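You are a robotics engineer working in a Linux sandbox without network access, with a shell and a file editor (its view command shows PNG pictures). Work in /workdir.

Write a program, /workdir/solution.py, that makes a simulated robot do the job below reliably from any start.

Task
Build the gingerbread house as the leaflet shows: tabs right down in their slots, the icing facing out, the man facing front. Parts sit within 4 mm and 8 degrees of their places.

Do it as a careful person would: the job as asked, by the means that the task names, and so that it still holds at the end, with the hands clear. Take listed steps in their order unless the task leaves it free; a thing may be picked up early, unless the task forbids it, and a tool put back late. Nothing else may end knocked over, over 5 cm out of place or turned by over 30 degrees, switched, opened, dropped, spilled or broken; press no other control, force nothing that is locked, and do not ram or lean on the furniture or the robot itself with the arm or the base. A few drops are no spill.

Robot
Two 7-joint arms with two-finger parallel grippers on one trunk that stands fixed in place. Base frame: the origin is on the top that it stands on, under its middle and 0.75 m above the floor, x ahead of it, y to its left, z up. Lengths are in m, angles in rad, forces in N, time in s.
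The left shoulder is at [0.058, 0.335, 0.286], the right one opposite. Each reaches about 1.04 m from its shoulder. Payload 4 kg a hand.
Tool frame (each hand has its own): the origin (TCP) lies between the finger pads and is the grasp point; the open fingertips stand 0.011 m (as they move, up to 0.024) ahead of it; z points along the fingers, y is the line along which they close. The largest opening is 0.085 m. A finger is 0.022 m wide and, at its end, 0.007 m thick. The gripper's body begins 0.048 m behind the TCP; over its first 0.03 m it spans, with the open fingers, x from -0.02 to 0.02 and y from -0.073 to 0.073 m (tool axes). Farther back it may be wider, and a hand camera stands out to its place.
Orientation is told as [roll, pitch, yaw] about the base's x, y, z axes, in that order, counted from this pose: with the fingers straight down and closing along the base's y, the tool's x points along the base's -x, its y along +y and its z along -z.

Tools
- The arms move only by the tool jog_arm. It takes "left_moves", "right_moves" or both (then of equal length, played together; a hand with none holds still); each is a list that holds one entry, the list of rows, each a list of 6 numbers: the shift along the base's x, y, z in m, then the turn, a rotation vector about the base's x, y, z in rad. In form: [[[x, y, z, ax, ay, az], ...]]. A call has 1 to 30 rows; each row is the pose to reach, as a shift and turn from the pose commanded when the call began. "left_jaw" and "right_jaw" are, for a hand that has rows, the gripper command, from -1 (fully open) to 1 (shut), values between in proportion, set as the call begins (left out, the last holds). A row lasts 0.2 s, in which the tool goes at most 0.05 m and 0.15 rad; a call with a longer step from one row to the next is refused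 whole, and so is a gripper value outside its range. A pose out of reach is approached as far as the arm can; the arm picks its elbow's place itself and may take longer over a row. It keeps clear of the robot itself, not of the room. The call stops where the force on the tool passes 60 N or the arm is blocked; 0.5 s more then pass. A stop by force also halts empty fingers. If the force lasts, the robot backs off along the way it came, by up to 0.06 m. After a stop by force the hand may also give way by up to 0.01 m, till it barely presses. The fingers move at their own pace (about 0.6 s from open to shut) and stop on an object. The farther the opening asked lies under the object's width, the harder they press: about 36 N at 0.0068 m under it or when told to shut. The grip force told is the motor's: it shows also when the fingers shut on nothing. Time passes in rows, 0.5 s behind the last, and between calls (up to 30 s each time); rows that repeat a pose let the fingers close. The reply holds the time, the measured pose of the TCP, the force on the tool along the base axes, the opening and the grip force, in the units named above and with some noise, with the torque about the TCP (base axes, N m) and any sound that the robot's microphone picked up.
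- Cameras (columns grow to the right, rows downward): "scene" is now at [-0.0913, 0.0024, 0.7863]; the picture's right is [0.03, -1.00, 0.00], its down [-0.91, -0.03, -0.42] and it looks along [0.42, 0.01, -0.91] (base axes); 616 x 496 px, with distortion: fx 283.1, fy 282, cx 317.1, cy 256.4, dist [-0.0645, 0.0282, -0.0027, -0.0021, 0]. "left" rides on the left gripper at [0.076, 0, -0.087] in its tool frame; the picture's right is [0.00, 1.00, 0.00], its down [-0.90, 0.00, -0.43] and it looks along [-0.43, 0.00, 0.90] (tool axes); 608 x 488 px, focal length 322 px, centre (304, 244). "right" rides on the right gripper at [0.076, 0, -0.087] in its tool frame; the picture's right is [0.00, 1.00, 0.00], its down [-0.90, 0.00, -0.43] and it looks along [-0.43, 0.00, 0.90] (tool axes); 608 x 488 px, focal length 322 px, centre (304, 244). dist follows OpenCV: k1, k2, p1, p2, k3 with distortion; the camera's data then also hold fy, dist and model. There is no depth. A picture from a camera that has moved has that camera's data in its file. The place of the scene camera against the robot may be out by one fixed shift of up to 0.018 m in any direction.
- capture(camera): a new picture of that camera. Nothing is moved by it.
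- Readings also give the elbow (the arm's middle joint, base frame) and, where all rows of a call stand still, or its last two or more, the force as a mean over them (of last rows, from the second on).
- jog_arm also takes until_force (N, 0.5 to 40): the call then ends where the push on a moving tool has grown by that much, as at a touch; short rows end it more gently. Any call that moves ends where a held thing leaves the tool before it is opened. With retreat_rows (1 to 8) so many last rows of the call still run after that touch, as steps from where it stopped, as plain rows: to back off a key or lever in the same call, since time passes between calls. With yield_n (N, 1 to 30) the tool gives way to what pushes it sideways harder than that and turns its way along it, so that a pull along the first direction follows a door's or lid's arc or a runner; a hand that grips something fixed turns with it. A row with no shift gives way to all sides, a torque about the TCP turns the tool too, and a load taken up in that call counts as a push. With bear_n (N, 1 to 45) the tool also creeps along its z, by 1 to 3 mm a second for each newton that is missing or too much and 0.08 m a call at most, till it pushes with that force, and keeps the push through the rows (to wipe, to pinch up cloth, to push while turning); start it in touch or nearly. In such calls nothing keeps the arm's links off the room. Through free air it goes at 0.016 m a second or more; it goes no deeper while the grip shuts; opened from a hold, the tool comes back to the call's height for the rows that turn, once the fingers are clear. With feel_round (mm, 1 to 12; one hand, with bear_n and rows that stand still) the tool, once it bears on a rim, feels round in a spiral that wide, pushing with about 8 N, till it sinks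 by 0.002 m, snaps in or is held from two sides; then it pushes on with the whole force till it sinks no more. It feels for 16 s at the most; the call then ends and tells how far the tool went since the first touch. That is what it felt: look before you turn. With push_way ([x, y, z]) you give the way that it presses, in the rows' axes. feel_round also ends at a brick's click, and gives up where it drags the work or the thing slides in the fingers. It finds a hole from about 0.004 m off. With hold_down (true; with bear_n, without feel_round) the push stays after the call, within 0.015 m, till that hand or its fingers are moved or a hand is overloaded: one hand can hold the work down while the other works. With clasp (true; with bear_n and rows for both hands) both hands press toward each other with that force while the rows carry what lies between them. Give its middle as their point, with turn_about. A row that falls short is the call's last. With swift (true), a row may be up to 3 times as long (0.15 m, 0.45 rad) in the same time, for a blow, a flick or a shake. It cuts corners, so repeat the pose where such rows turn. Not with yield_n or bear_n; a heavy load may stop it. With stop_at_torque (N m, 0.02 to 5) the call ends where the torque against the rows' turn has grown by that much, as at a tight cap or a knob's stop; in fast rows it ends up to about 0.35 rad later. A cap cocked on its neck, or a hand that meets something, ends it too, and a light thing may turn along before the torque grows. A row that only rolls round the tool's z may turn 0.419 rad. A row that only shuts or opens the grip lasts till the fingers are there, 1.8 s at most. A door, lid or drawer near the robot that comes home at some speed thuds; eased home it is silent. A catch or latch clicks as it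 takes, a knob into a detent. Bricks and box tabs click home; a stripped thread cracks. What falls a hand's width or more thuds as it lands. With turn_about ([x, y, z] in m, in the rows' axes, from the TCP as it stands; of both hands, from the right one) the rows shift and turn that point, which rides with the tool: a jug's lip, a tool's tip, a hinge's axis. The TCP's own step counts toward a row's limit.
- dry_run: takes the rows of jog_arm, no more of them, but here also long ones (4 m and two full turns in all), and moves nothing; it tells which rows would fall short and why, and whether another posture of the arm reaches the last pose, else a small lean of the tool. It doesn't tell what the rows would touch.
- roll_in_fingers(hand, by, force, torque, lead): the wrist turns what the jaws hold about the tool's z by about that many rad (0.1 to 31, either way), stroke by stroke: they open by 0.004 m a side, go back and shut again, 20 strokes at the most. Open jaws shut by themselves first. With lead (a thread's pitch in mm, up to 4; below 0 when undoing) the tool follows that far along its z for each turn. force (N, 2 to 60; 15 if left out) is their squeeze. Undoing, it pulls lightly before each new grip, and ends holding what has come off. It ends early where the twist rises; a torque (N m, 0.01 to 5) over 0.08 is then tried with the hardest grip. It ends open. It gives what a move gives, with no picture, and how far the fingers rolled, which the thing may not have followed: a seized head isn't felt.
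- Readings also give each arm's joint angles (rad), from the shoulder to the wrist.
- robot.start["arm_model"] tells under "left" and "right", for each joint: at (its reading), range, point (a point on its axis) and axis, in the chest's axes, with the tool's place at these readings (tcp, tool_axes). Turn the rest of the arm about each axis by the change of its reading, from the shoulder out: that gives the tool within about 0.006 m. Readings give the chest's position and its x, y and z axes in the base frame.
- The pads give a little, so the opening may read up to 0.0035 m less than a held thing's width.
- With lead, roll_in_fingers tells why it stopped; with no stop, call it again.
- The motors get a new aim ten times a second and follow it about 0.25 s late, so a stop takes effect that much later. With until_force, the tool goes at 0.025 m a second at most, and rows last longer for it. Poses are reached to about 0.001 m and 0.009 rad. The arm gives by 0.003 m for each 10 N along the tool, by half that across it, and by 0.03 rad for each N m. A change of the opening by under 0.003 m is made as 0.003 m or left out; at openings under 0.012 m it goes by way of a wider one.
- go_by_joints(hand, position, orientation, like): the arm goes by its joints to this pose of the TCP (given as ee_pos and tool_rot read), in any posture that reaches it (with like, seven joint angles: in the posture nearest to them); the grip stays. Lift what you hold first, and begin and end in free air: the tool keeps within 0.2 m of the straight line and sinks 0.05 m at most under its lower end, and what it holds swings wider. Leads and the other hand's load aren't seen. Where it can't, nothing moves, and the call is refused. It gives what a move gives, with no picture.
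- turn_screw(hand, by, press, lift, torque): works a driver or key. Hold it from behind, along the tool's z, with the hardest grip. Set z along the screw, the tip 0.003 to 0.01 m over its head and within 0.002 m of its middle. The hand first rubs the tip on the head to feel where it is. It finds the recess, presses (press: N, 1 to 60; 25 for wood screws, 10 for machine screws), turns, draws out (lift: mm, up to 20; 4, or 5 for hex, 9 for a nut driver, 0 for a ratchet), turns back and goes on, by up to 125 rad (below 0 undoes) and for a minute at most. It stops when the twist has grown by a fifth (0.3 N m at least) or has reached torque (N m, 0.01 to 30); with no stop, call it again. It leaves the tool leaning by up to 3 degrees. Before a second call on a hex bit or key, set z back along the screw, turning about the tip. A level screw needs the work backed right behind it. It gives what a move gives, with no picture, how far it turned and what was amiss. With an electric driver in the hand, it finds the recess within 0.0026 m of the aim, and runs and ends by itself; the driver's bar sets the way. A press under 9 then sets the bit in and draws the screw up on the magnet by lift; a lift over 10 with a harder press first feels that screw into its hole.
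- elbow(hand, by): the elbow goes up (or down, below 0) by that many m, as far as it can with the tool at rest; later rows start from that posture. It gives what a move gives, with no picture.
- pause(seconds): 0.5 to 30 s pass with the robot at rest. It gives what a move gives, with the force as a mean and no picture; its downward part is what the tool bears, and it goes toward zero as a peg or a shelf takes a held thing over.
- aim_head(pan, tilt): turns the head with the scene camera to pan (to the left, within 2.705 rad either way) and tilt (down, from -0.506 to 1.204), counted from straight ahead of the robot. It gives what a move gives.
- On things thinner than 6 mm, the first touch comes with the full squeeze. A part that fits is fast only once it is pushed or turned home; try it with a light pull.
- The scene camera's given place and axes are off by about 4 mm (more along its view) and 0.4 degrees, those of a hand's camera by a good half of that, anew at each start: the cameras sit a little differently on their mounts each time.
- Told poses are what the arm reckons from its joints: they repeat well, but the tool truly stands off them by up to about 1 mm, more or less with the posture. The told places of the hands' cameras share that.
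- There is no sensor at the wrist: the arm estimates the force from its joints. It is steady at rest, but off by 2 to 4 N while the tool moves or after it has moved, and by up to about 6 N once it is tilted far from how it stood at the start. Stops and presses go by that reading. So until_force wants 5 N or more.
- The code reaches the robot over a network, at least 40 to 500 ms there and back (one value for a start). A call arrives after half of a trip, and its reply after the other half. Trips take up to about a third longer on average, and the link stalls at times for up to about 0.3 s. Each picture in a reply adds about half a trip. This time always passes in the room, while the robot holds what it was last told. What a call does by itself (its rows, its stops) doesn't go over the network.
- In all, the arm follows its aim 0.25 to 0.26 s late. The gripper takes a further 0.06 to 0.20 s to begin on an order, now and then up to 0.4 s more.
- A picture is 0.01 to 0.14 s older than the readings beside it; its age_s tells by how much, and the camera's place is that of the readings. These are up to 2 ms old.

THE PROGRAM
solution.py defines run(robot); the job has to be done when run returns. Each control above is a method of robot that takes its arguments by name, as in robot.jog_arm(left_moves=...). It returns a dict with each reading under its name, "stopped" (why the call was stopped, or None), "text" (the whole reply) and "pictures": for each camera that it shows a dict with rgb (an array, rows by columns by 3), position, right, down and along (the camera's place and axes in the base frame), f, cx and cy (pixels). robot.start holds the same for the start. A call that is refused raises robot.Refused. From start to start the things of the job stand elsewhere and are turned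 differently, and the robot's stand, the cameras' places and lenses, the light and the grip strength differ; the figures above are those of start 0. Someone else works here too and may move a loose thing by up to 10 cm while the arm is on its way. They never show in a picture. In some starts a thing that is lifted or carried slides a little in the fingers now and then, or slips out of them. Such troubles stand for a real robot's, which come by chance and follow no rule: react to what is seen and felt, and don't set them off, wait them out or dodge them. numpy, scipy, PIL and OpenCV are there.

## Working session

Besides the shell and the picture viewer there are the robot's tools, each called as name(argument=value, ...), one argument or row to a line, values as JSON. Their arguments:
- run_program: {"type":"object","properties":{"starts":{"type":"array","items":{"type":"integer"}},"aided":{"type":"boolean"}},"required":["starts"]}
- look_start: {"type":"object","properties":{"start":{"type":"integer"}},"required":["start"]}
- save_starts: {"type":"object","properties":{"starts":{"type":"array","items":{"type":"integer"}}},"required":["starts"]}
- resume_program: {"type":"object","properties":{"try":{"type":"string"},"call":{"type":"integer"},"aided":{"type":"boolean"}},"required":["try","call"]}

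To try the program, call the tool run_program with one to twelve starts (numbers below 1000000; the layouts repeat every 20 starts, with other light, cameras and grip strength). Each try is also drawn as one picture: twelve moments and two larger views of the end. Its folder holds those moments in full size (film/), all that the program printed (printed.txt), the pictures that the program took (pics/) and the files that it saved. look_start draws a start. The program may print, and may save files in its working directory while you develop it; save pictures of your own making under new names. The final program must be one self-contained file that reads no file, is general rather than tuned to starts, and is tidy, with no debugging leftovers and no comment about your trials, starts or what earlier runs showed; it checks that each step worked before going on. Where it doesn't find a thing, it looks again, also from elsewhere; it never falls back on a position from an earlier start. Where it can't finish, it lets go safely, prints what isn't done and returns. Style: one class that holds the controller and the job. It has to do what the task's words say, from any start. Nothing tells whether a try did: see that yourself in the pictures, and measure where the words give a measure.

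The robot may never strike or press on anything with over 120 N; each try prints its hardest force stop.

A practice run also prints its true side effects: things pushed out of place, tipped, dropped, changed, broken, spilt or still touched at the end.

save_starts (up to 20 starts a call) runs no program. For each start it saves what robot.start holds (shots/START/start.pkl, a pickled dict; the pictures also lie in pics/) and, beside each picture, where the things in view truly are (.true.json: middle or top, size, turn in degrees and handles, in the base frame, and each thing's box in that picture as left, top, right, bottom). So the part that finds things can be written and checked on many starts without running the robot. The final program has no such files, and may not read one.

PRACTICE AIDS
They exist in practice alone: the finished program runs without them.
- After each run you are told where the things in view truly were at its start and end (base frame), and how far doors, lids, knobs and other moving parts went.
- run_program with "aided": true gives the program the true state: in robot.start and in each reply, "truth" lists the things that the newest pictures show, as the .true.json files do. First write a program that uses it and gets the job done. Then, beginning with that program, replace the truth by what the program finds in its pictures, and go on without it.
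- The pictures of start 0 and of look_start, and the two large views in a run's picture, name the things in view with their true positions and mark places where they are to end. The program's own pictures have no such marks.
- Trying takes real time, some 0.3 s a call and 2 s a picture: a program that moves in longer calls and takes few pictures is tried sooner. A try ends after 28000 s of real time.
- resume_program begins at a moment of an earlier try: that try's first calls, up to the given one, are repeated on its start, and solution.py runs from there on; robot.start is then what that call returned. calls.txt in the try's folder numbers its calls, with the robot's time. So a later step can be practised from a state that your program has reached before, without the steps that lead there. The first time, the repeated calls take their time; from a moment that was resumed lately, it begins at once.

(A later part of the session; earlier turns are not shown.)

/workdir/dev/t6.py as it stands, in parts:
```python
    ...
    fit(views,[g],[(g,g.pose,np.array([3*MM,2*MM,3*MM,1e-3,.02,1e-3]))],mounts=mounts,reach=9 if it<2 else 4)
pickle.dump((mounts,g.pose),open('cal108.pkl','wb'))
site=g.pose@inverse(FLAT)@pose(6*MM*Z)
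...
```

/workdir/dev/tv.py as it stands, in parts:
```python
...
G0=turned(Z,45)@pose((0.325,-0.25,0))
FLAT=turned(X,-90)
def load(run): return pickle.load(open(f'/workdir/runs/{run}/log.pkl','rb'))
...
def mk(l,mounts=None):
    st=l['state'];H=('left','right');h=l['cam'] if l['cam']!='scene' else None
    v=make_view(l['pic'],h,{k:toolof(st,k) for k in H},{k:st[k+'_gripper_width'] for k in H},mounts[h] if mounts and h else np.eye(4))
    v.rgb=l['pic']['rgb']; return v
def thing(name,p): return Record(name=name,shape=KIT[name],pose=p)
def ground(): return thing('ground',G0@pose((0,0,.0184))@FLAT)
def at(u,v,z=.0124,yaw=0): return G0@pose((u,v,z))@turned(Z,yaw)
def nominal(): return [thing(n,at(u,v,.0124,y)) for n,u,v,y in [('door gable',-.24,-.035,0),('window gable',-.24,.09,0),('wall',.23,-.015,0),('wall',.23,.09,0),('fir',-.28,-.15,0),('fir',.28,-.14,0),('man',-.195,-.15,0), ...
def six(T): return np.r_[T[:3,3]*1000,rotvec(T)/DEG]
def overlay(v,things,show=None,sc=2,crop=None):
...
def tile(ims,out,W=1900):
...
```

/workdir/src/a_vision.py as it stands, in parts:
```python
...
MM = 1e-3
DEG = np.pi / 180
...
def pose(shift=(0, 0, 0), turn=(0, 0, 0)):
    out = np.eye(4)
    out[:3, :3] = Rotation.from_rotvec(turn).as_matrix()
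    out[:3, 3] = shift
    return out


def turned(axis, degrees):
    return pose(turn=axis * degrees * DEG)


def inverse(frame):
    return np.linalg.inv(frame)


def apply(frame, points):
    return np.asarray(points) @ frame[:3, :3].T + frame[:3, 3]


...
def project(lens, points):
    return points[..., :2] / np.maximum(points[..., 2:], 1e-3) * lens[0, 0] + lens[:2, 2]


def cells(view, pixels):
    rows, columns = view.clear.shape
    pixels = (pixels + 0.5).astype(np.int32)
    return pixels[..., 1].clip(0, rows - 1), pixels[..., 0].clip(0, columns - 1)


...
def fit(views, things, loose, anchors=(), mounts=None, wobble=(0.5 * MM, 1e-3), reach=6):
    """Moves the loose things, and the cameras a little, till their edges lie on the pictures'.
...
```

```bash
cd /workdir; for s in 108 104; do echo == $s; grep -v "^search\|^  fit [0-9] \|^  fit 1[0-7] " runs/010_start$s/printed.txt | sed -n '8,75p' | cut -c1-135; done; grep "^ask\|mounts" runs/010_start107/printed.txt | head -9 | cut -c1-135
```

```text
== 108
mounts [ 3.37 -3.47 -0.55  0.23  0.22 -0.19] [ 4.51 -0.67  0.34  0.14  0.09  0.01]
16 47.5 jog 6  [-104.5   23.9  220.1] F [2.3, -0.2, 1.0] w 0.0853 0.1 
arrive 49.5 5 err [-0.16 -0.02 -0.54  0.25 -0.15  0.08] F [1.0, -0.1, 1.2] w 0.0853 0.0 
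still 50.7 2 err [-0.16 -0.16 -0.34  0.25 -0.15  0.08] F [1.0, -0.2, 0.8] w 0.0853 0.0 
(0, 0, -5) 51.9 2 err [-0.16 -0.03 -0.54  0.25 -0.15  0.08] F [0.4, -0.6, 0.3] w 0.0853 0.1 
(0.5, 0, -5) 53.1 2 err [-0.52 -0.45 -0.24  0.25 -0.15  0.08] F [0.7, -0.7, -0.3] w 0.0853 0.0 
(1, 0, -5) 54.3 2 err [-0.03 -0.03 -0.34  0.25 -0.15  0.08] F [1.3, -1.1, -0.1] w 0.0853 0.0 
(1.5, 0, -5) 55.5 2 err [-0.53 -0.03 -0.34  0.25 -0.15  0.08] F [1.3, -1.1, 0.1] w 0.0853 0.0 
(1, 0, -5) 56.7 2 err [-0.03 -0.03 -0.34  0.25 -0.15  0.08] F [1.3, -1.1, 0.0] w 0.0853 0.0 
(0.5, 0, -5) 58.1 2 err [-0.03 -0.81 -0.44  0.25 -0.15  0.08] F [1.0, -1.1, 0.3] w 0.0853 0.1 
(0, 0, -5) 59.3 2 err [-0.51 -0.1  -0.44  0.25 -0.15  0.08] F [1.1, -2.3, 0.1] w 0.0853 0.1 
(0, 1, -5) 60.6 2 err [-0.44 -1.03 -0.54  0.25 -0.15  0.08] F [1.1, -2.4, 0.1] w 0.0853 0.0 
(0, 2, -5) 61.9 2 err [-0.16 -0.75 -0.44  0.25 -0.15  0.08] F [2.0, -1.4, -0.6] w 0.0853 0.1 
(0, 0, -5) 63.1 2 err [-0.37 -0.1  -0.74  0.25 -0.15  0.08] F [2.0, -0.8, -0.5] w 0.0853 0.0 
(0, 0, -5) 64.3 2 err [-0.3  -0.17 -0.64  0.25 -0.15  0.08] F [2.1, -0.8, -0.5] w 0.0853 0.1 
down3 65.3 1 err [-0.16 -0.03 -1.04  0.37 -0.15  0.13] F [1.5, -0.7, 0.0] w 0.0853 0.2 
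down3 66.3 1 err [-0.23 -0.81 -1.04  0.25 -0.09  0.08] F [0.0, -1.4, -0.5] w 0.0853 0.0 
down3 67.3 1 err [-0.16 -0.74 -0.14  0.25 -0.09  0.08] F [-0.8, -1.8, -0.6] w 0.0853 0.0 
down3 68.3 1 err [-0.23 -0.95 -0.04  0.25 -0.09  0.08] F [0.4, -0.3, -0.3] w 0.0853 0.1 
down3 69.3 1 err [-0.29  0.67 -0.64  0.25 -0.09  0.08] F [1.0, -0.5, -0.4] w 0.0853 0.1 
up 70.5 2 err [-0.53 -0.65 -0.14  0.14 -0.21  0.08] F [1.1, -2.2, 0.1] w 0.0853 0.0 
slowdown 74.4 15 err [-0.29 -0.04 -0.64  0.25 -0.09  0.08] F [2.0, -1.3, -0.7] w 0.0853 0.0 
up 75.6 2 err [ 0.53 -0.44  0.06  0.14 -0.21  0.08] F [2.9, -1.3, -1.1] w 0.0853 0.0 
down 77.6 6 err [-0.43  0.11 -0.84  0.37 -0.15  0.08] F [2.2, -1.4, -0.1] w 0.0853 0.1 
up 78.8 2 err [ 0.25 -0.58 -0.14  0.2  -0.21  0.08] F [0.5, 0.3, -0.5] w 0.0853 0.0 
slowdownU 82.7 15 err [-0.44 -0.6  -0.34  0.25 -0.15  0.08] F [0.8, -1.4, 0.0] w 0.0853 0.0 
right 84.3 4 err [ 0.3  -0.13 -1.17  0.25 -0.15  0.08] F [0.1, -2.3, 2.1] w 0.0853 0.1 
back 85.9 4 err [-0.73 -0.45 -0.44  0.25 -0.21  0.08] F [1.2, 0.1, 0.0] w 0.0853 0.1 
still 87.2 2 err [-0.52 -0.38 -0.54  0.25 -0.15  0.08] F [1.1, 0.0, 0.0] w 0.0853 0.1 
left 88.8 4 err [-0.3  -0.39 -0.5   0.25 -0.21  0.08] F [0.9, -2.4, -0.3] w 0.0853 0.0 
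back 91.0 7 err [-0.16  0.12 -0.54  0.25 -0.15  0.08] F [1.4, -1.1, -0.2] w 0.0853 0.1 
front 92.6 4 err [-0.43 -0.07 -0.58  0.37 -0.09  0.19] F [2.8, 0.1, -0.6] w 0.0853 0.0 
back 94.2 4 err [-0.38  0.05 -0.64  0.14 -0.15  0.08] F [-0.1, -0.3, 0.9] w 0.0853 0.0 
slowdown 96.6 8 err [-0.15 -0.46 -0.14  0.25 -0.15  0.08] F [-0.4, -3.0, 2.1] w 0.0853 0.1 
plan roof [ 8.   0.  87.5  0.   0.   0. ] gaps [39.2 39.5]
17 101.2 jog 16  [364.2  17.  128.7] F [0.9, -1.2, 2.2] w 0.0223 0.0  jL [ 0.3  0.8  0.6  1.2 -0.4  1.2 -2.1] jR [-0.1  0.6 -0.1  1.1  
  fit 18 [8] roof m 0.80/85 moved [-0.15 -0.64 -0.03  0.01  0.05  0.42] at [363.17  24.51 -13.72  -0.32   0.02 -89.93]
roof 103.9 7 err [ 0.4   0.43 -0.43 -0.07  0.03 -0.38] F [2.1, -0.9, -1.4] w 0.0223 0.0 
ask 6.90 106.0 3 err [ 0.47  0.35 -0.03 -0.01  0.03  0.13] F [1.4, -0.4, 0.1] w 0.0071 0.4 
   open 107.2 1 err [ 0.47  0.35 -0.13 -0.01  0.03  0.13] F [1.4, -0.4, 0.0] w 0.0139 0.1 
ask 6.60 108.9 3 err [ 0.47  0.35 -0.13 -0.01  0.03  0.13] F [1.4, -0.4, 0.0] w 0.0068 2.3 
   open 110.1 1 err [ 0.47  0.35 -0.13 -0.01  0.03  0.13] F [1.5, -0.5, 0.0] w 0.0136 0.1 
ask 6.30 111.7 3 err [ 0.47  0.35 -0.13 -0.01  0.03  0.13] F [1.5, -0.4, 0.0] w 0.0068 4.6 
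   open 112.9 1 err [ 0.47  0.35 -0.13 -0.13  0.03  0.13] F [1.4, -0.4, 0.0] w 0.0136 0.0 
ask 6.00 114.5 3 err [ 0.47  0.35 -0.13 -0.13  0.03  0.13] F [1.3, -0.4, 0.0] w 0.0068 5.2 
   open 115.8 1 err [ 0.47  0.35 -0.23 -0.13  0.03  0.13] F [1.5, -0.4, 0.1] w 0.0143 0.1 
 117.4 4 err [ 0.42 -0.02 -0.12 -0.13 -0.03  0.13] F [2.7, -0.6, -0.1] w 0.0143 0.0 
plan roof [ 8.   0.  87.5  0.   0.   0. ] gaps [39.5 39.5]
19 124.1 jog 29  [-380.2   34.1  127.1] F [1.4, -1.5, 0.3] w 0.0223 0.0  jL [ 1.3  0.7 -0.3  1.5  0.2  1.  -0.8] jR [-0.1  0.6 -0.1  1.
  fit 19 [9] roof m 0.89/89 moved [ 1.04  1.24  0.18  0.02 -0.13 -0.08] at [-380.91   25.49  -14.85   -0.3     0.31   90.25]
roof 126.8 7 err [-0.55 -0.47  0.52 -0.17 -0.04 -0.08] F [2.5, -2.6, 0.0] w 0.0223 0.0 
ask 6.75 128.9 3 err [ 0.3  -0.75  0.52  0.06  0.13 -0.2 ] F [1.7, -1.5, 0.2] w 0.0071 0.5 
   open 130.2 1 err [ 0.3  -0.75  0.52  0.06  0.13 -0.2 ] F [1.6, -1.6, 0.3] w 0.0139 0.0 
ask 6.45 132.2 3 err [ 0.3  -0.75  0.52  0.06  0.13 -0.2 ] F [1.7, -1.6, 0.4] w 0.0068 2.1 
   open 133.5 1 err [ 0.3  -0.75  0.52  0.06  0.13 -0.2 ] F [1.6, -1.6, 0.4] w 0.0136 0.1 
ask 6.15 135.2 3 err [-0.55 -0.19  0.62  0.06  0.13 -0.2 ] F [2.1, -0.6, -0.2] w 0.0068 4.4 
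   open 136.4 1 err [-0.55 -0.19  0.62  0.06  0.13 -0.2 ] F [1.9, -0.6, -0.1] w 0.0136 0.0 
ask 5.90 138.0 3 err [-0.55 -0.19  0.62  0.06  0.13 -0.2 ] F [1.9, -0.6, -0.1] w 0.0068 5.3 
   open 139.3 1 err [-0.55 -0.19  0.62  0.06  0.13 -0.2 ] F [1.9, -0.6, -0.1] w 0.0143 0.0 
 141.1 5 err [-0.1  -0.34  0.42 -0.05  0.13 -0.2 ] F [2.0, -1.6, -1.1] w 0.0143 0.0 
plan candy stick [  0.    0.   27.5   0.    0.  180. ] gaps [ 6.84 55.3 ]
21 145.6 jog 18  [   3.8 -160.6   67.7] F [1.5, -2.5, 0.1] w 0.0304 0.1  jL [ 0.8  0.9  0.1  1.2 -0.1  1.1 -1.4] jR [-0.1  0.6 -0.1  1.
  fit 20 [10] candy stick m 0.20/64 moved [ 0.87  0.83 -0.15 -0.   -0.07 -0.05] at [   4.73 -159.9   -14.25    0.02    0.03    0.03]
candy stick 148.3 7 err [ 0.59  0.22  0.21  0.06 -0.35  0.04] F [2.0, -1.4, 2.6] w 0.0304 0.1 
ask 15.50 149.9 3 err [ 0.38 -0.14  0.41  0.06 -0.35  0.04] F [2.0, -2.1, 1.8] w 0.0155 0.4 
   open 151.2 1 err [ 0.38 -0.14  0.41  0.06 -0.47  0.04] F [2.2, -2.1, 1.9] w 0.0217 0.1 
ask 15.00 152.9 3 err [ 0.38 -0.14  0.31  0.11 -0.35  0.1 ] F [2.2, -2.1, 1.8] w 0.0155 2.2 
   open 154.1 1 err [ 0.38 -0.14  0.31  0.11 -0.35  0.1 ] F [2.2, -2.1, 1.9] w 0.0223 0.0 
== 104
mounts [ 0.23 -1.09 -0.17 -0.05  0.1   0.31] [-1.63 -0.14  2.34 -0.09 -0.24  0.04]
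16 42.6 jog 6  [-100.6   20.1  219.6] F [0.6, 0.2, 0.7] w 0.0852 0.1 
arrive 44.2 5 err [ 0.2  -0.14  0.25 -0.07  0.02  0.07] F [0.5, 0.6, 0.9] w 0.0852 0.0 
still 45.2 2 err [ 0.13 -0.22  0.25 -0.07  0.02  0.07] F [0.4, 0.5, 0.8] w 0.0852 0.1 
(0, 0, -5) 46.2 2 err [ 0.27 -0.36 -0.25  0.04  0.02  0.06] F [-0.8, -0.1, 0.2] w 0.0852 0.1 
(0.5, 0, -5) 47.2 2 err [-0.23 -0.5  -0.05 -0.07  0.02  0.07] F [-0.6, -0.1, 0.3] w 0.0852 0.1 
(1, 0, -5) 48.2 2 err [ 0.12  0.2  -0.15 -0.07  0.02  0.07] F [-0.9, -1.3, 0.1] w 0.0852 0.1 
(1.5, 0, -5) 49.2 2 err [ 0.11 -0.57 -0.15 -0.07  0.02  0.07] F [-1.4, 0.3, 0.8] w 0.0852 0.0 
(1, 0, -5) 50.2 2 err [ 0.61 -0.57 -0.05 -0.07  0.02  0.07] F [-1.3, 0.2, 0.9] w 0.0852 0.0 
(0.5, 0, -5) 51.2 2 err [-0.3  -0.58 -0.05 -0.07  0.02  0.07] F [0.0, 1.4, -0.6] w 0.0852 0.1 
(0, 0, -5) 52.1 2 err [ 0.27 -0.51 -0.15 -0.07  0.02  0.07] F [0.2, 1.5, -0.4] w 0.0852 0.0 
(0, 1, -5) 53.1 2 err [ 0.27 -0.09 -0.45 -0.07  0.02  0.07] F [1.0, 0.8, -0.5] w 0.0852 0.1 
(0, 2, -5) 54.1 2 err [-0.37 -0.31  0.05 -0.07  0.02  0.07] F [1.2, 1.0, -0.4] w 0.0852 0.1 
(0, 0, -5) 55.1 2 err [ 0.55 -0.08 -0.05 -0.07  0.02  0.07] F [-0.2, 0.6, -1.3] w 0.0852 0.2 
(0, 0, -5) 56.1 2 err [ 0.48 -0.15 -0.05 -0.07  0.02  0.07] F [-0.1, 0.5, -1.4] w 0.0852 0.0 
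down3 56.9 1 err [ 0.55 -0.23 -0.45  0.04  0.02  0.06] F [0.2, 0.3, 2.2] w 0.0852 0.1 
down3 57.7 1 err [ 0.41 -0.09  0.25 -0.07  0.02  0.07] F [1.9, -1.6, 1.1] w 0.0852 0.1 
down3 58.5 1 err [ 0.2  -0.3  -0.25 -0.07  0.02  0.07] F [1.5, 0.4, 1.8] w 0.0852 0.0 
down3 59.3 1 err [ 0.55  0.05 -0.25  0.04  0.02  0.06] F [1.2, -0.4, 1.3] w 0.0852 0.1 
down3 60.1 1 err [ 0.26 -0.24 -0.35  0.04  0.02  0.06] F [1.6, 1.2, 1.5] w 0.0852 0.2 
up 61.1 2 err [ 0.35 -0.26  0.85 -0.19  0.02  0.07] F [0.8, -0.7, -0.3] w 0.0852 0.1 
slowdown 64.7 15 err [ 0.05 -0.31 -0.75  0.04  0.02  0.06] F [0.4, -1.1, 0.8] w 0.0852 0.0 
up 65.6 2 err [ 0.06 -0.12  0.15 -0.19  0.02  0.07] F [1.1, -0.4, -1.1] w 0.0852 0.0 
down 67.4 6 err [-0.16 -0.38 -0.55 -0.07  0.02  0.07] F [-1.0, 0.2, 1.3] w 0.0852 0.1 
up 68.4 2 err [ 0.06 -0.69  0.35 -0.07  0.02  0.07] F [1.0, -0.5, 0.1] w 0.0852 0.0 
slowdownU 72.0 15 err [-0.16 -0.24  0.35  0.04  0.02  0.06] F [0.7, -1.6, 0.5] w 0.0852 0.2 
right 73.5 4 err [ 0.19 -0.17  0.22 -0.07  0.02  0.07] F [-0.1, -0.5, 1.2] w 0.0852 0.0 
back 74.9 4 err [-0.08  0.28 -0.35 -0.07  0.02  0.07] F [1.3, -0.1, -0.9] w 0.0852 0.1 
still 75.9 2 err [ 0.2   0.14 -0.05 -0.07  0.02  0.07] F [1.4, 0.1, -1.0] w 0.0852 0.0 
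left 77.3 4 err [-0.2  -0.36 -0.32 -0.07  0.02  0.07] F [0.4, 1.0, -1.2] w 0.0852 0.1 
back 79.3 7 err [ 0.06  0.14  0.25 -0.07  0.02  0.07] F [0.0, 0.3, 0.0] w 0.0852 0.0 
front 80.7 4 err [-0.2  -0.18 -0.33  0.04  0.02  0.06] F [-0.2, 0.0, 0.6] w 0.0852 0.0 
back 82.1 4 err [ 0.2  -0.   -0.15 -0.19  0.02  0.07] F [-0.1, -0.2, -0.7] w 0.0852 0.1 
slowdown 84.3 8 err [-0.23 -0.03 -0.45  0.04  0.02  0.06] F [0.7, -0.9, 1.1] w 0.0852 0.1 
plan roof [ 8.   0.  87.5  0.   0.   0. ] gaps [39.1 39.5]
17 88.7 jog 16  [364.9  15.9 129. ] F [1.1, -0.3, -0.4] w 0.0224 0.0  jL [ 0.3  0.8  0.6  1.2 -0.4  1.3 -2.1] jR [-0.1  0.6 -0.1  1.1  
  fit 18 [8] roof m 0.82/87 moved [-0.87  0.51 -0.05 -0.01 -0.07  0.01] at [364.86  25.55 -14.17   0.03  -0.13 -89.99]
roof 90.9 7 err [-0.44  0.37 -0.11  0.22 -0.05  0.07] F [1.1, 1.4, -0.1] w 0.0224 0.2 
ask 6.90 92.3 3 err [-0.3   0.37 -0.01 -0.12  0.23  0.07] F [0.6, 0.1, 1.5] w 0.0072 0.1 
   open 93.2 1 err [-0.23  0.44 -0.01 -0.12  0.23  0.07] F [0.4, 0.1, 1.6] w 0.014 0.0 
ask 6.60 94.6 3 err [-0.16  0.37 -0.01 -0.18  0.23  0.07] F [0.5, 0.1, 1.7] w 0.0068 1.3 
   open 95.6 1 err [-0.23  0.44 -0.01 -0.12  0.23  0.07] F [0.4, 0.1, 1.7] w 0.014 0.1 
ask 6.30 97.0 3 err [-0.16  0.37 -0.01 -0.18  0.23  0.07] F [0.5, -0.1, 1.5] w 0.0068 2.1 
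   open 98.0 1 err [-0.23  0.44 -0.11 -0.12  0.23  0.07] F [0.5, -0.1, 1.7] w 0.0136 0.1 
ask 6.00 99.4 3 err [-0.16  0.37 -0.11 -0.18  0.23  0.07] F [0.5, 0.1, 1.6] w 0.0068 2.8 
   open 100.4 1 err [-0.23  0.44 -0.11 -0.12  0.23  0.07] F [0.5, 0.1, 1.5] w 0.0136 0.0 
 101.8 4 err [-0.74  0.23 -0.21 -0.18  0.23  0.07] F [0.2, 0.8, -0.1] w 0.0136 0.1 
plan roof [ 8.   0.  87.5  0.   0.   0. ] gaps [39.5 39.5]
19 108.1 jog 29  [-379.3   33.8  127.5] F [0.3, 0.9, -1.1] w 0.0216 0.0  jL [ 1.3  0.7 -0.3  1.5  0.2  1.  -0.8] jR [-0.1  0.6 -0.1  1.
  fit 19 [9] roof m 0.73/77 moved [-0.82  0.26 -0.02 -0.01 -0.08 -0.18] at [-380.45   24.01  -14.53    0.06    0.32   89.99]
roof 110.3 7 err [-0.2  -0.17 -0.03 -0.19  0.06 -0.12] F [0.9, -0.4, 2.6] w 0.0216 0.0 
ask 6.75 111.7 3 err [-0.2  -0.17 -0.03  0.21  0.46 -0.  ] F [0.2, 0.4, 0.6] w 0.0072 0.3 
   open 112.7 1 err [-0.2  -0.17 -0.03  0.21  0.46 -0.  ] F [0.1, 0.2, 0.7] w 0.0144 0.0 
ask 6.45 114.0 3 err [-0.12 -0.24 -0.03  0.21  0.46 -0.  ] F [0.1, 0.2, 0.6] w 0.0072 0.0 
   open 115.1 1 err [-0.2  -0.17 -0.13  0.21  0.46 -0.  ] F [0.3, 0.4, 0.8] w 0.014 0.1 
ask 6.15 116.4 3 err [-0.12 -0.24 -0.13  0.21  0.46 -0.  ] F [0.2, 0.4, 0.7] w 0.0068 2.1 
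   open 117.4 1 err [-0.12 -0.24 -0.13  0.21  0.46 -0.  ] F [0.1, 0.2, 0.6] w 0.0136 0.0 
ask 5.90 118.8 3 err [ 0.23 -0.31  0.77  0.09  0.46 -0.01] F [1.4, -1.6, 2.1] w 0.0068 3.3 
   open 119.8 1 err [ 0.44  0.19  0.27  0.21  0.46 -0.  ] F [1.6, -1.0, 0.6] w 0.0136 0.2 
 121.2 4 err [ 0.2   0.23  0.97  0.09  0.46 -0.01] F [0.3, -1.8, 0.0] w 0.0136 0.0 
plan candy stick [ 0.   0.  27.5  0.   0.   0. ] gaps [ 7.1 55.3]
21 125.0 jog 16  [  33.4 -189.5   67.9] F [-0.4, -0.9, 1.1] w 0.0296 0.0  jL [ 0.7  1.   0.1  1.  -0.1  1.2 -1.1] jR [-0.1  0.6 -0.1  1
  fit 20 [10] candy stick m 0.17/53 moved [-1.01 -0.96 -0.34  0.01  0.39  0.27] at [  35.92 -188.78  -13.91   -1.6     0.19  164.29]
candy stick 127.3 7 err [-0.48 -0.05  4.49 -0.18 -0.29 -0.04] F [-2.5, 1.2, 7.3] w 0.03 1.2 
ask 15.50 128.8 3 err [ 0.16  0.58  0.69 -0.18 -0.29 -0.04] F [1.8, -0.6, 2.0] w 0.016 1.5 
   open 129.8 1 err [-0.27 -0.13  0.39 -0.29 -0.25 -0.04] F [1.3, -0.7, 1.6] w 0.0216 0.0 
ask 15.00 131.2 3 err [-0.06  0.22  0.19 -0.18 -0.29 -0.04] F [0.0, 0.1, 0.9] w 0.016 0.7 
   open 132.2 1 err [-0.27 -0.13  0.19 -0.29 -0.25 -0.16] F [1.2, -1.2, 0.2] w 0.0216 0.1 
mounts [ 0.31 -3.73  0.41  0.1  -0.05 -0.04] [-1.73  0.83  0.93 -0.12  0.02  0.01]
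ask 6.90 105.2 3 err [ 0.25 -0.1  -0.3  -0.09 -0.01  0.2 ] F [1.3, -1.4, -0.6] w 0.0075 0.0 
ask 6.60 108.0 3 err [ 0.18 -0.17 -0.4  -0.09  0.11  0.2 ] F [1.3, -1.4, -0.5] w 0.0072 0.0 
ask 6.30 110.8 3 err [ 0.18 -0.17 -0.5  -0.09  0.11  0.2 ] F [1.5, -1.5, -0.5] w 0.0072 0.8 
ask 6.00 113.5 3 err [ 0.11 -0.24 -0.5  -0.09  0.11  0.2 ] F [1.3, -1.4, -0.5] w 0.0067 3.1 
ask 6.75 127.5 3 err [ 0.01  0.73 -0.11 -0.18 -0.07 -0.02] F [0.7, -1.3, -0.4] w 0.0075 0.1 
ask 6.45 130.3 3 err [ 0.01  0.73 -0.11 -0.18 -0.07 -0.02] F [0.7, -1.3, -0.4] w 0.0067 0.0 
ask 6.15 133.3 3 err [ 0.01  0.73 -0.11 -0.24  0.04 -0.02] F [0.6, -1.2, -0.4] w 0.0067 3.1 
ask 5.90 136.2 3 err [ 0.01  0.73 -0.21 -0.18  0.04 -0.02] F [0.6, -1.2, -0.4] w 0.0067 4.0 
```

```bash
cd /workdir/dev; cat > t5.py <<'E'
from tv import *
L=load('009_start108')
ims=[]
for i in (31,33,42,44):
    im=L[i]['pic']['rgb'][::-1,::-1,::-1]
    ims.append(cv2.resize(im[60:400,210:400],None,fx=2.45,fy=2.45,interpolation=cv2.INTER_CUBIC))
for i in (32,43,45):
    im=L[i]['pic']['rgb'][::-1,::-1,::-1]
    ims.append(im.copy())
tile(ims,'/workdir/m0.png')
E
python3 t5.py
```

```text
(no output)
```

View /workdir/m0.png

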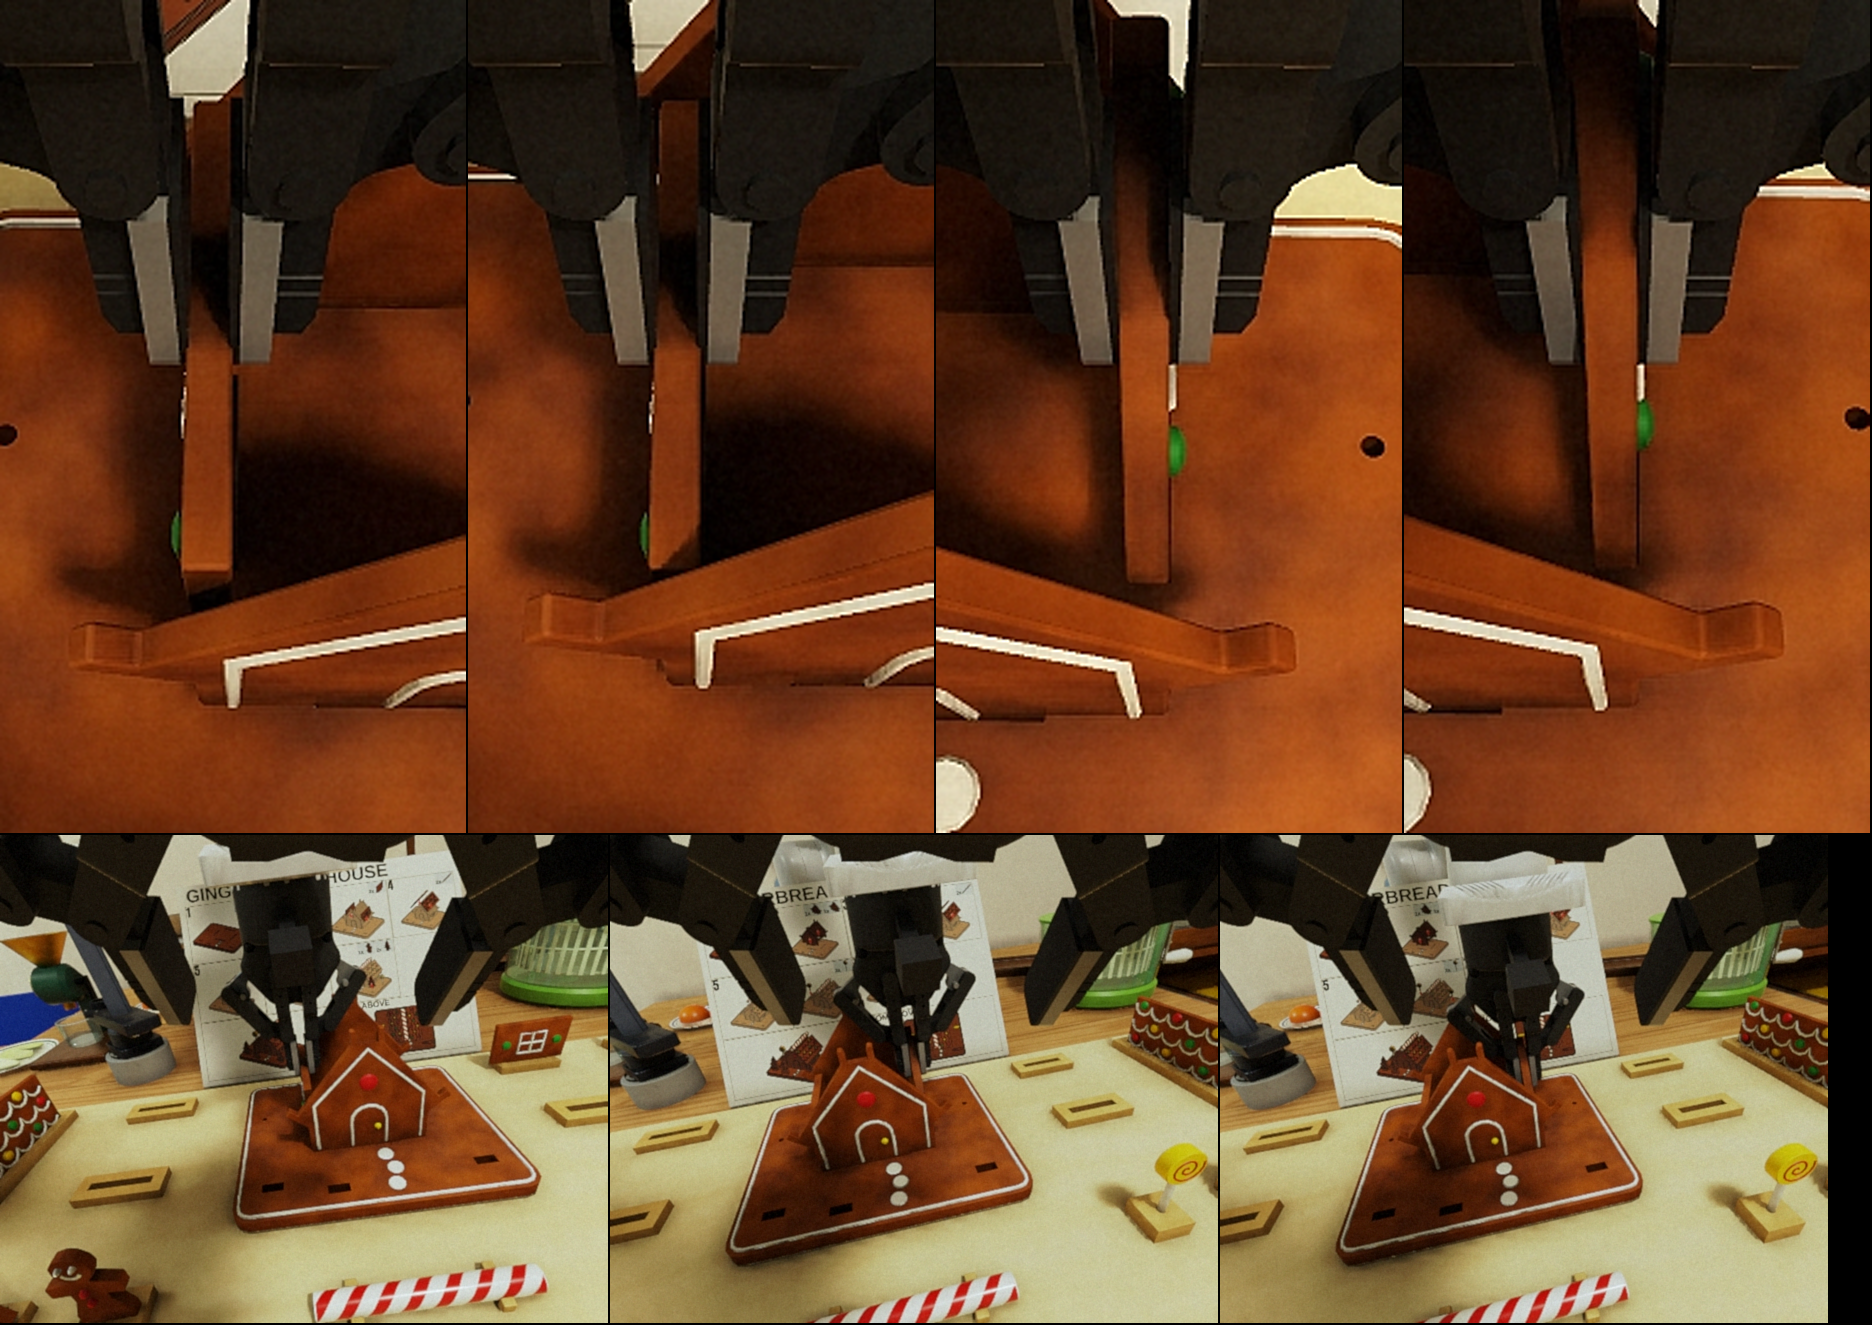

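```bash
cd /workdir/dev; cat > t7.py <<'E'
from tv import *
import sys
views=[]
for run,shift in (('010_start108',0),('010_start104',0),('010_start107',.05)):
    L=load(run);F=pickle.load(open(f'/workdir/runs/{run}/fits.pkl','rb'))
    for i in range(1,8):
        v=mk(L[i],F['mounts']); v.camera=F['fits'][5]['cams'][i-1]
        v.camera=G0@pose((0,0,.0244))@inverse(F['site'])@v.camera; views.append(v)
N=nominal()
def rect(v,t,y,sc=6):
    lo,hi=t.shape.low/MM-6,t.shape.high/MM+6
    xs=np.arange(lo[0],hi[0],1/sc); zs=np.arange(hi[2],lo[2],-1/sc)
    P=np.stack([*np.broadcast_arrays(xs[None],np.array([[y]]),zs[:,None])],-1)*MM
    uv=project(v.lens,apply(inverse(v.camera)@t.pose,P)).astype(np.float32)
    im=cv2.remap(v.rgb[:,:,::-1],uv,None,cv2.INTER_CUBIC); ok=v.clear[cells(v,uv)]
    return im,ok,(lo[0],hi[2])
ims=[]
for k in map(int,sys.argv[1].split(',')):
    t=N[k]; best=[]
    for v in views:
        d=apply(inverse(t.pose),v.camera[:3,3])-t.shape.middle; r=np.linalg.norm(d)
        im,ok,o=rect(v,t,t.shape.low[1]/MM-.5)
        best.append((-d[1]/r/r*ok.mean()**4,im))
    best.sort(key=lambda b:-b[0]); im=np.mean([b[1] for b in best[:3]],0); im=(255*(im/255)**.7).astype(np.uint8)
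    e=t.shape.edges; e=e[e[:,1]<-1*MM]
    for p in e[:,:3]/MM: cv2.circle(im,(int((p[0]-o[0])*6*16),int((o[1]-p[2])*6*16)),20,(255,0,0),-1,cv2.LINE_AA,4)
    ims.append(im)
tile(ims,'/workdir/m0.png',2000)
E
python3 t7.py 7,8,2,4,6,9
```

```text
(no output)
```

View /workdir/m0.png

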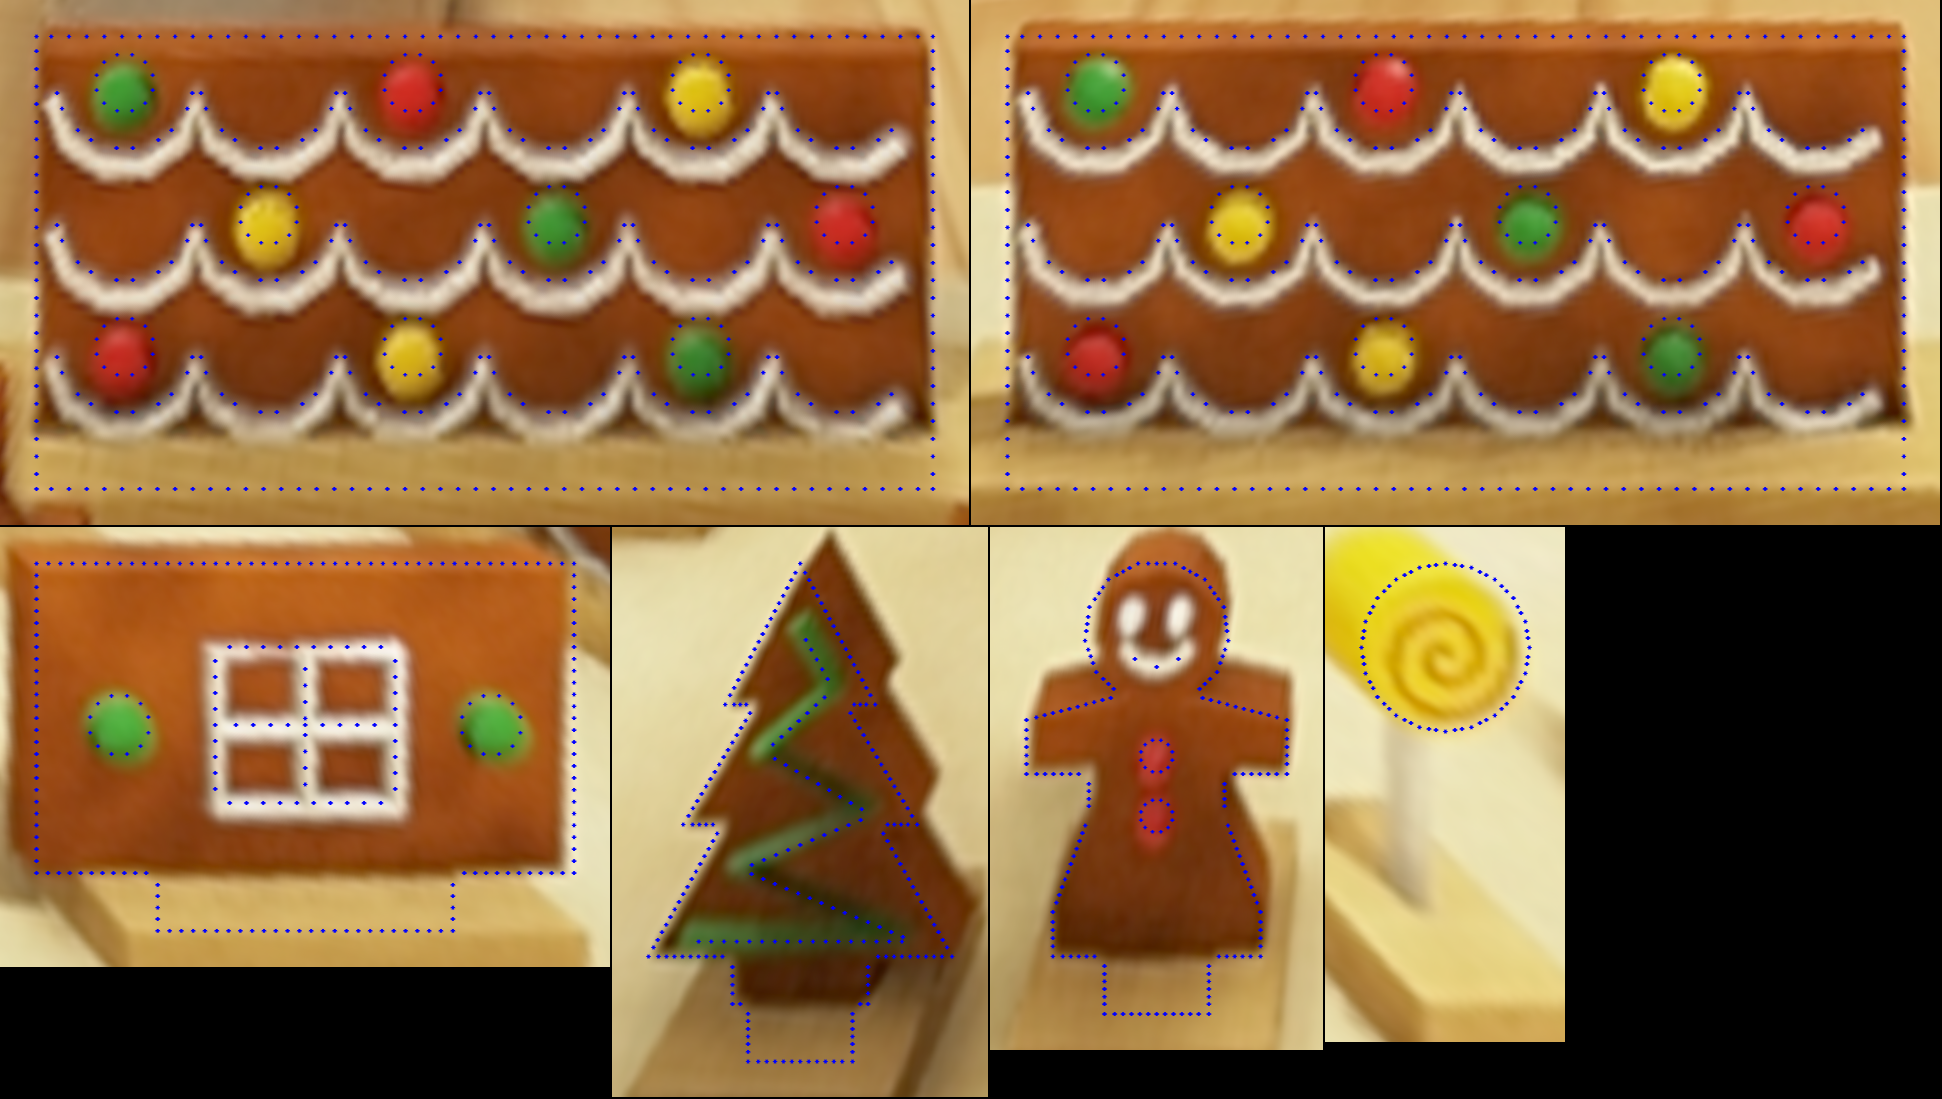

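```bash
cd /workdir/dev; cat > t8.py <<'E'
from tv import *
L=load('009_start108'); mounts,gp=pickle.load(open('cal108.pkl','rb'))
g=ground(); g.pose=gp; site=gp@inverse(FLAT)@pose(6*MM*Z)
door=thing('door gable',site@pose((0,-.028,-.0096))); win=thing('window gable',site@pose((0,.072,-.0096))@turned(Z,180))
vs=[mk(L[i],mounts) for i in (25,28,32,39,47)]
fit(vs,[g,door,win],[(t,t.pose,np.repeat((3*MM,3*DEG),3)) for t in (door,win)],[g],reach=4)
for t in (door,win): print(six(inverse(site)@t.pose),t.match)
ims=[overlay(v,[g,door,win],[door],sc=5,crop=14) for v in vs[:3]]
raw=[]
for v in vs[:3]:
    p=project(v.lens,apply(inverse(v.camera)@site,[(0,-.032,0)]))[0].astype(int)
    raw.append(cv2.resize(v.rgb[p[1]-20:p[1]+35,p[0]-62:p[0]+62,::-1][::-1,::-1],None,fx=5,fy=5,interpolation=cv2.INTER_CUBIC))
tile(ims+raw,'/workdir/m0.png',2100)
E
python3 t8.py; grep -i "truth\|foot" ../runs/00[4578]*/printed.txt | cut -c1-200 | head
```

```text
[  0.52 -28.38  -8.29  -0.16  -0.06   0.73] 0.7140287769784173
[  0.47  71.56  -8.1   -0.17  -0.73 179.93] 0.5267727930535456
```

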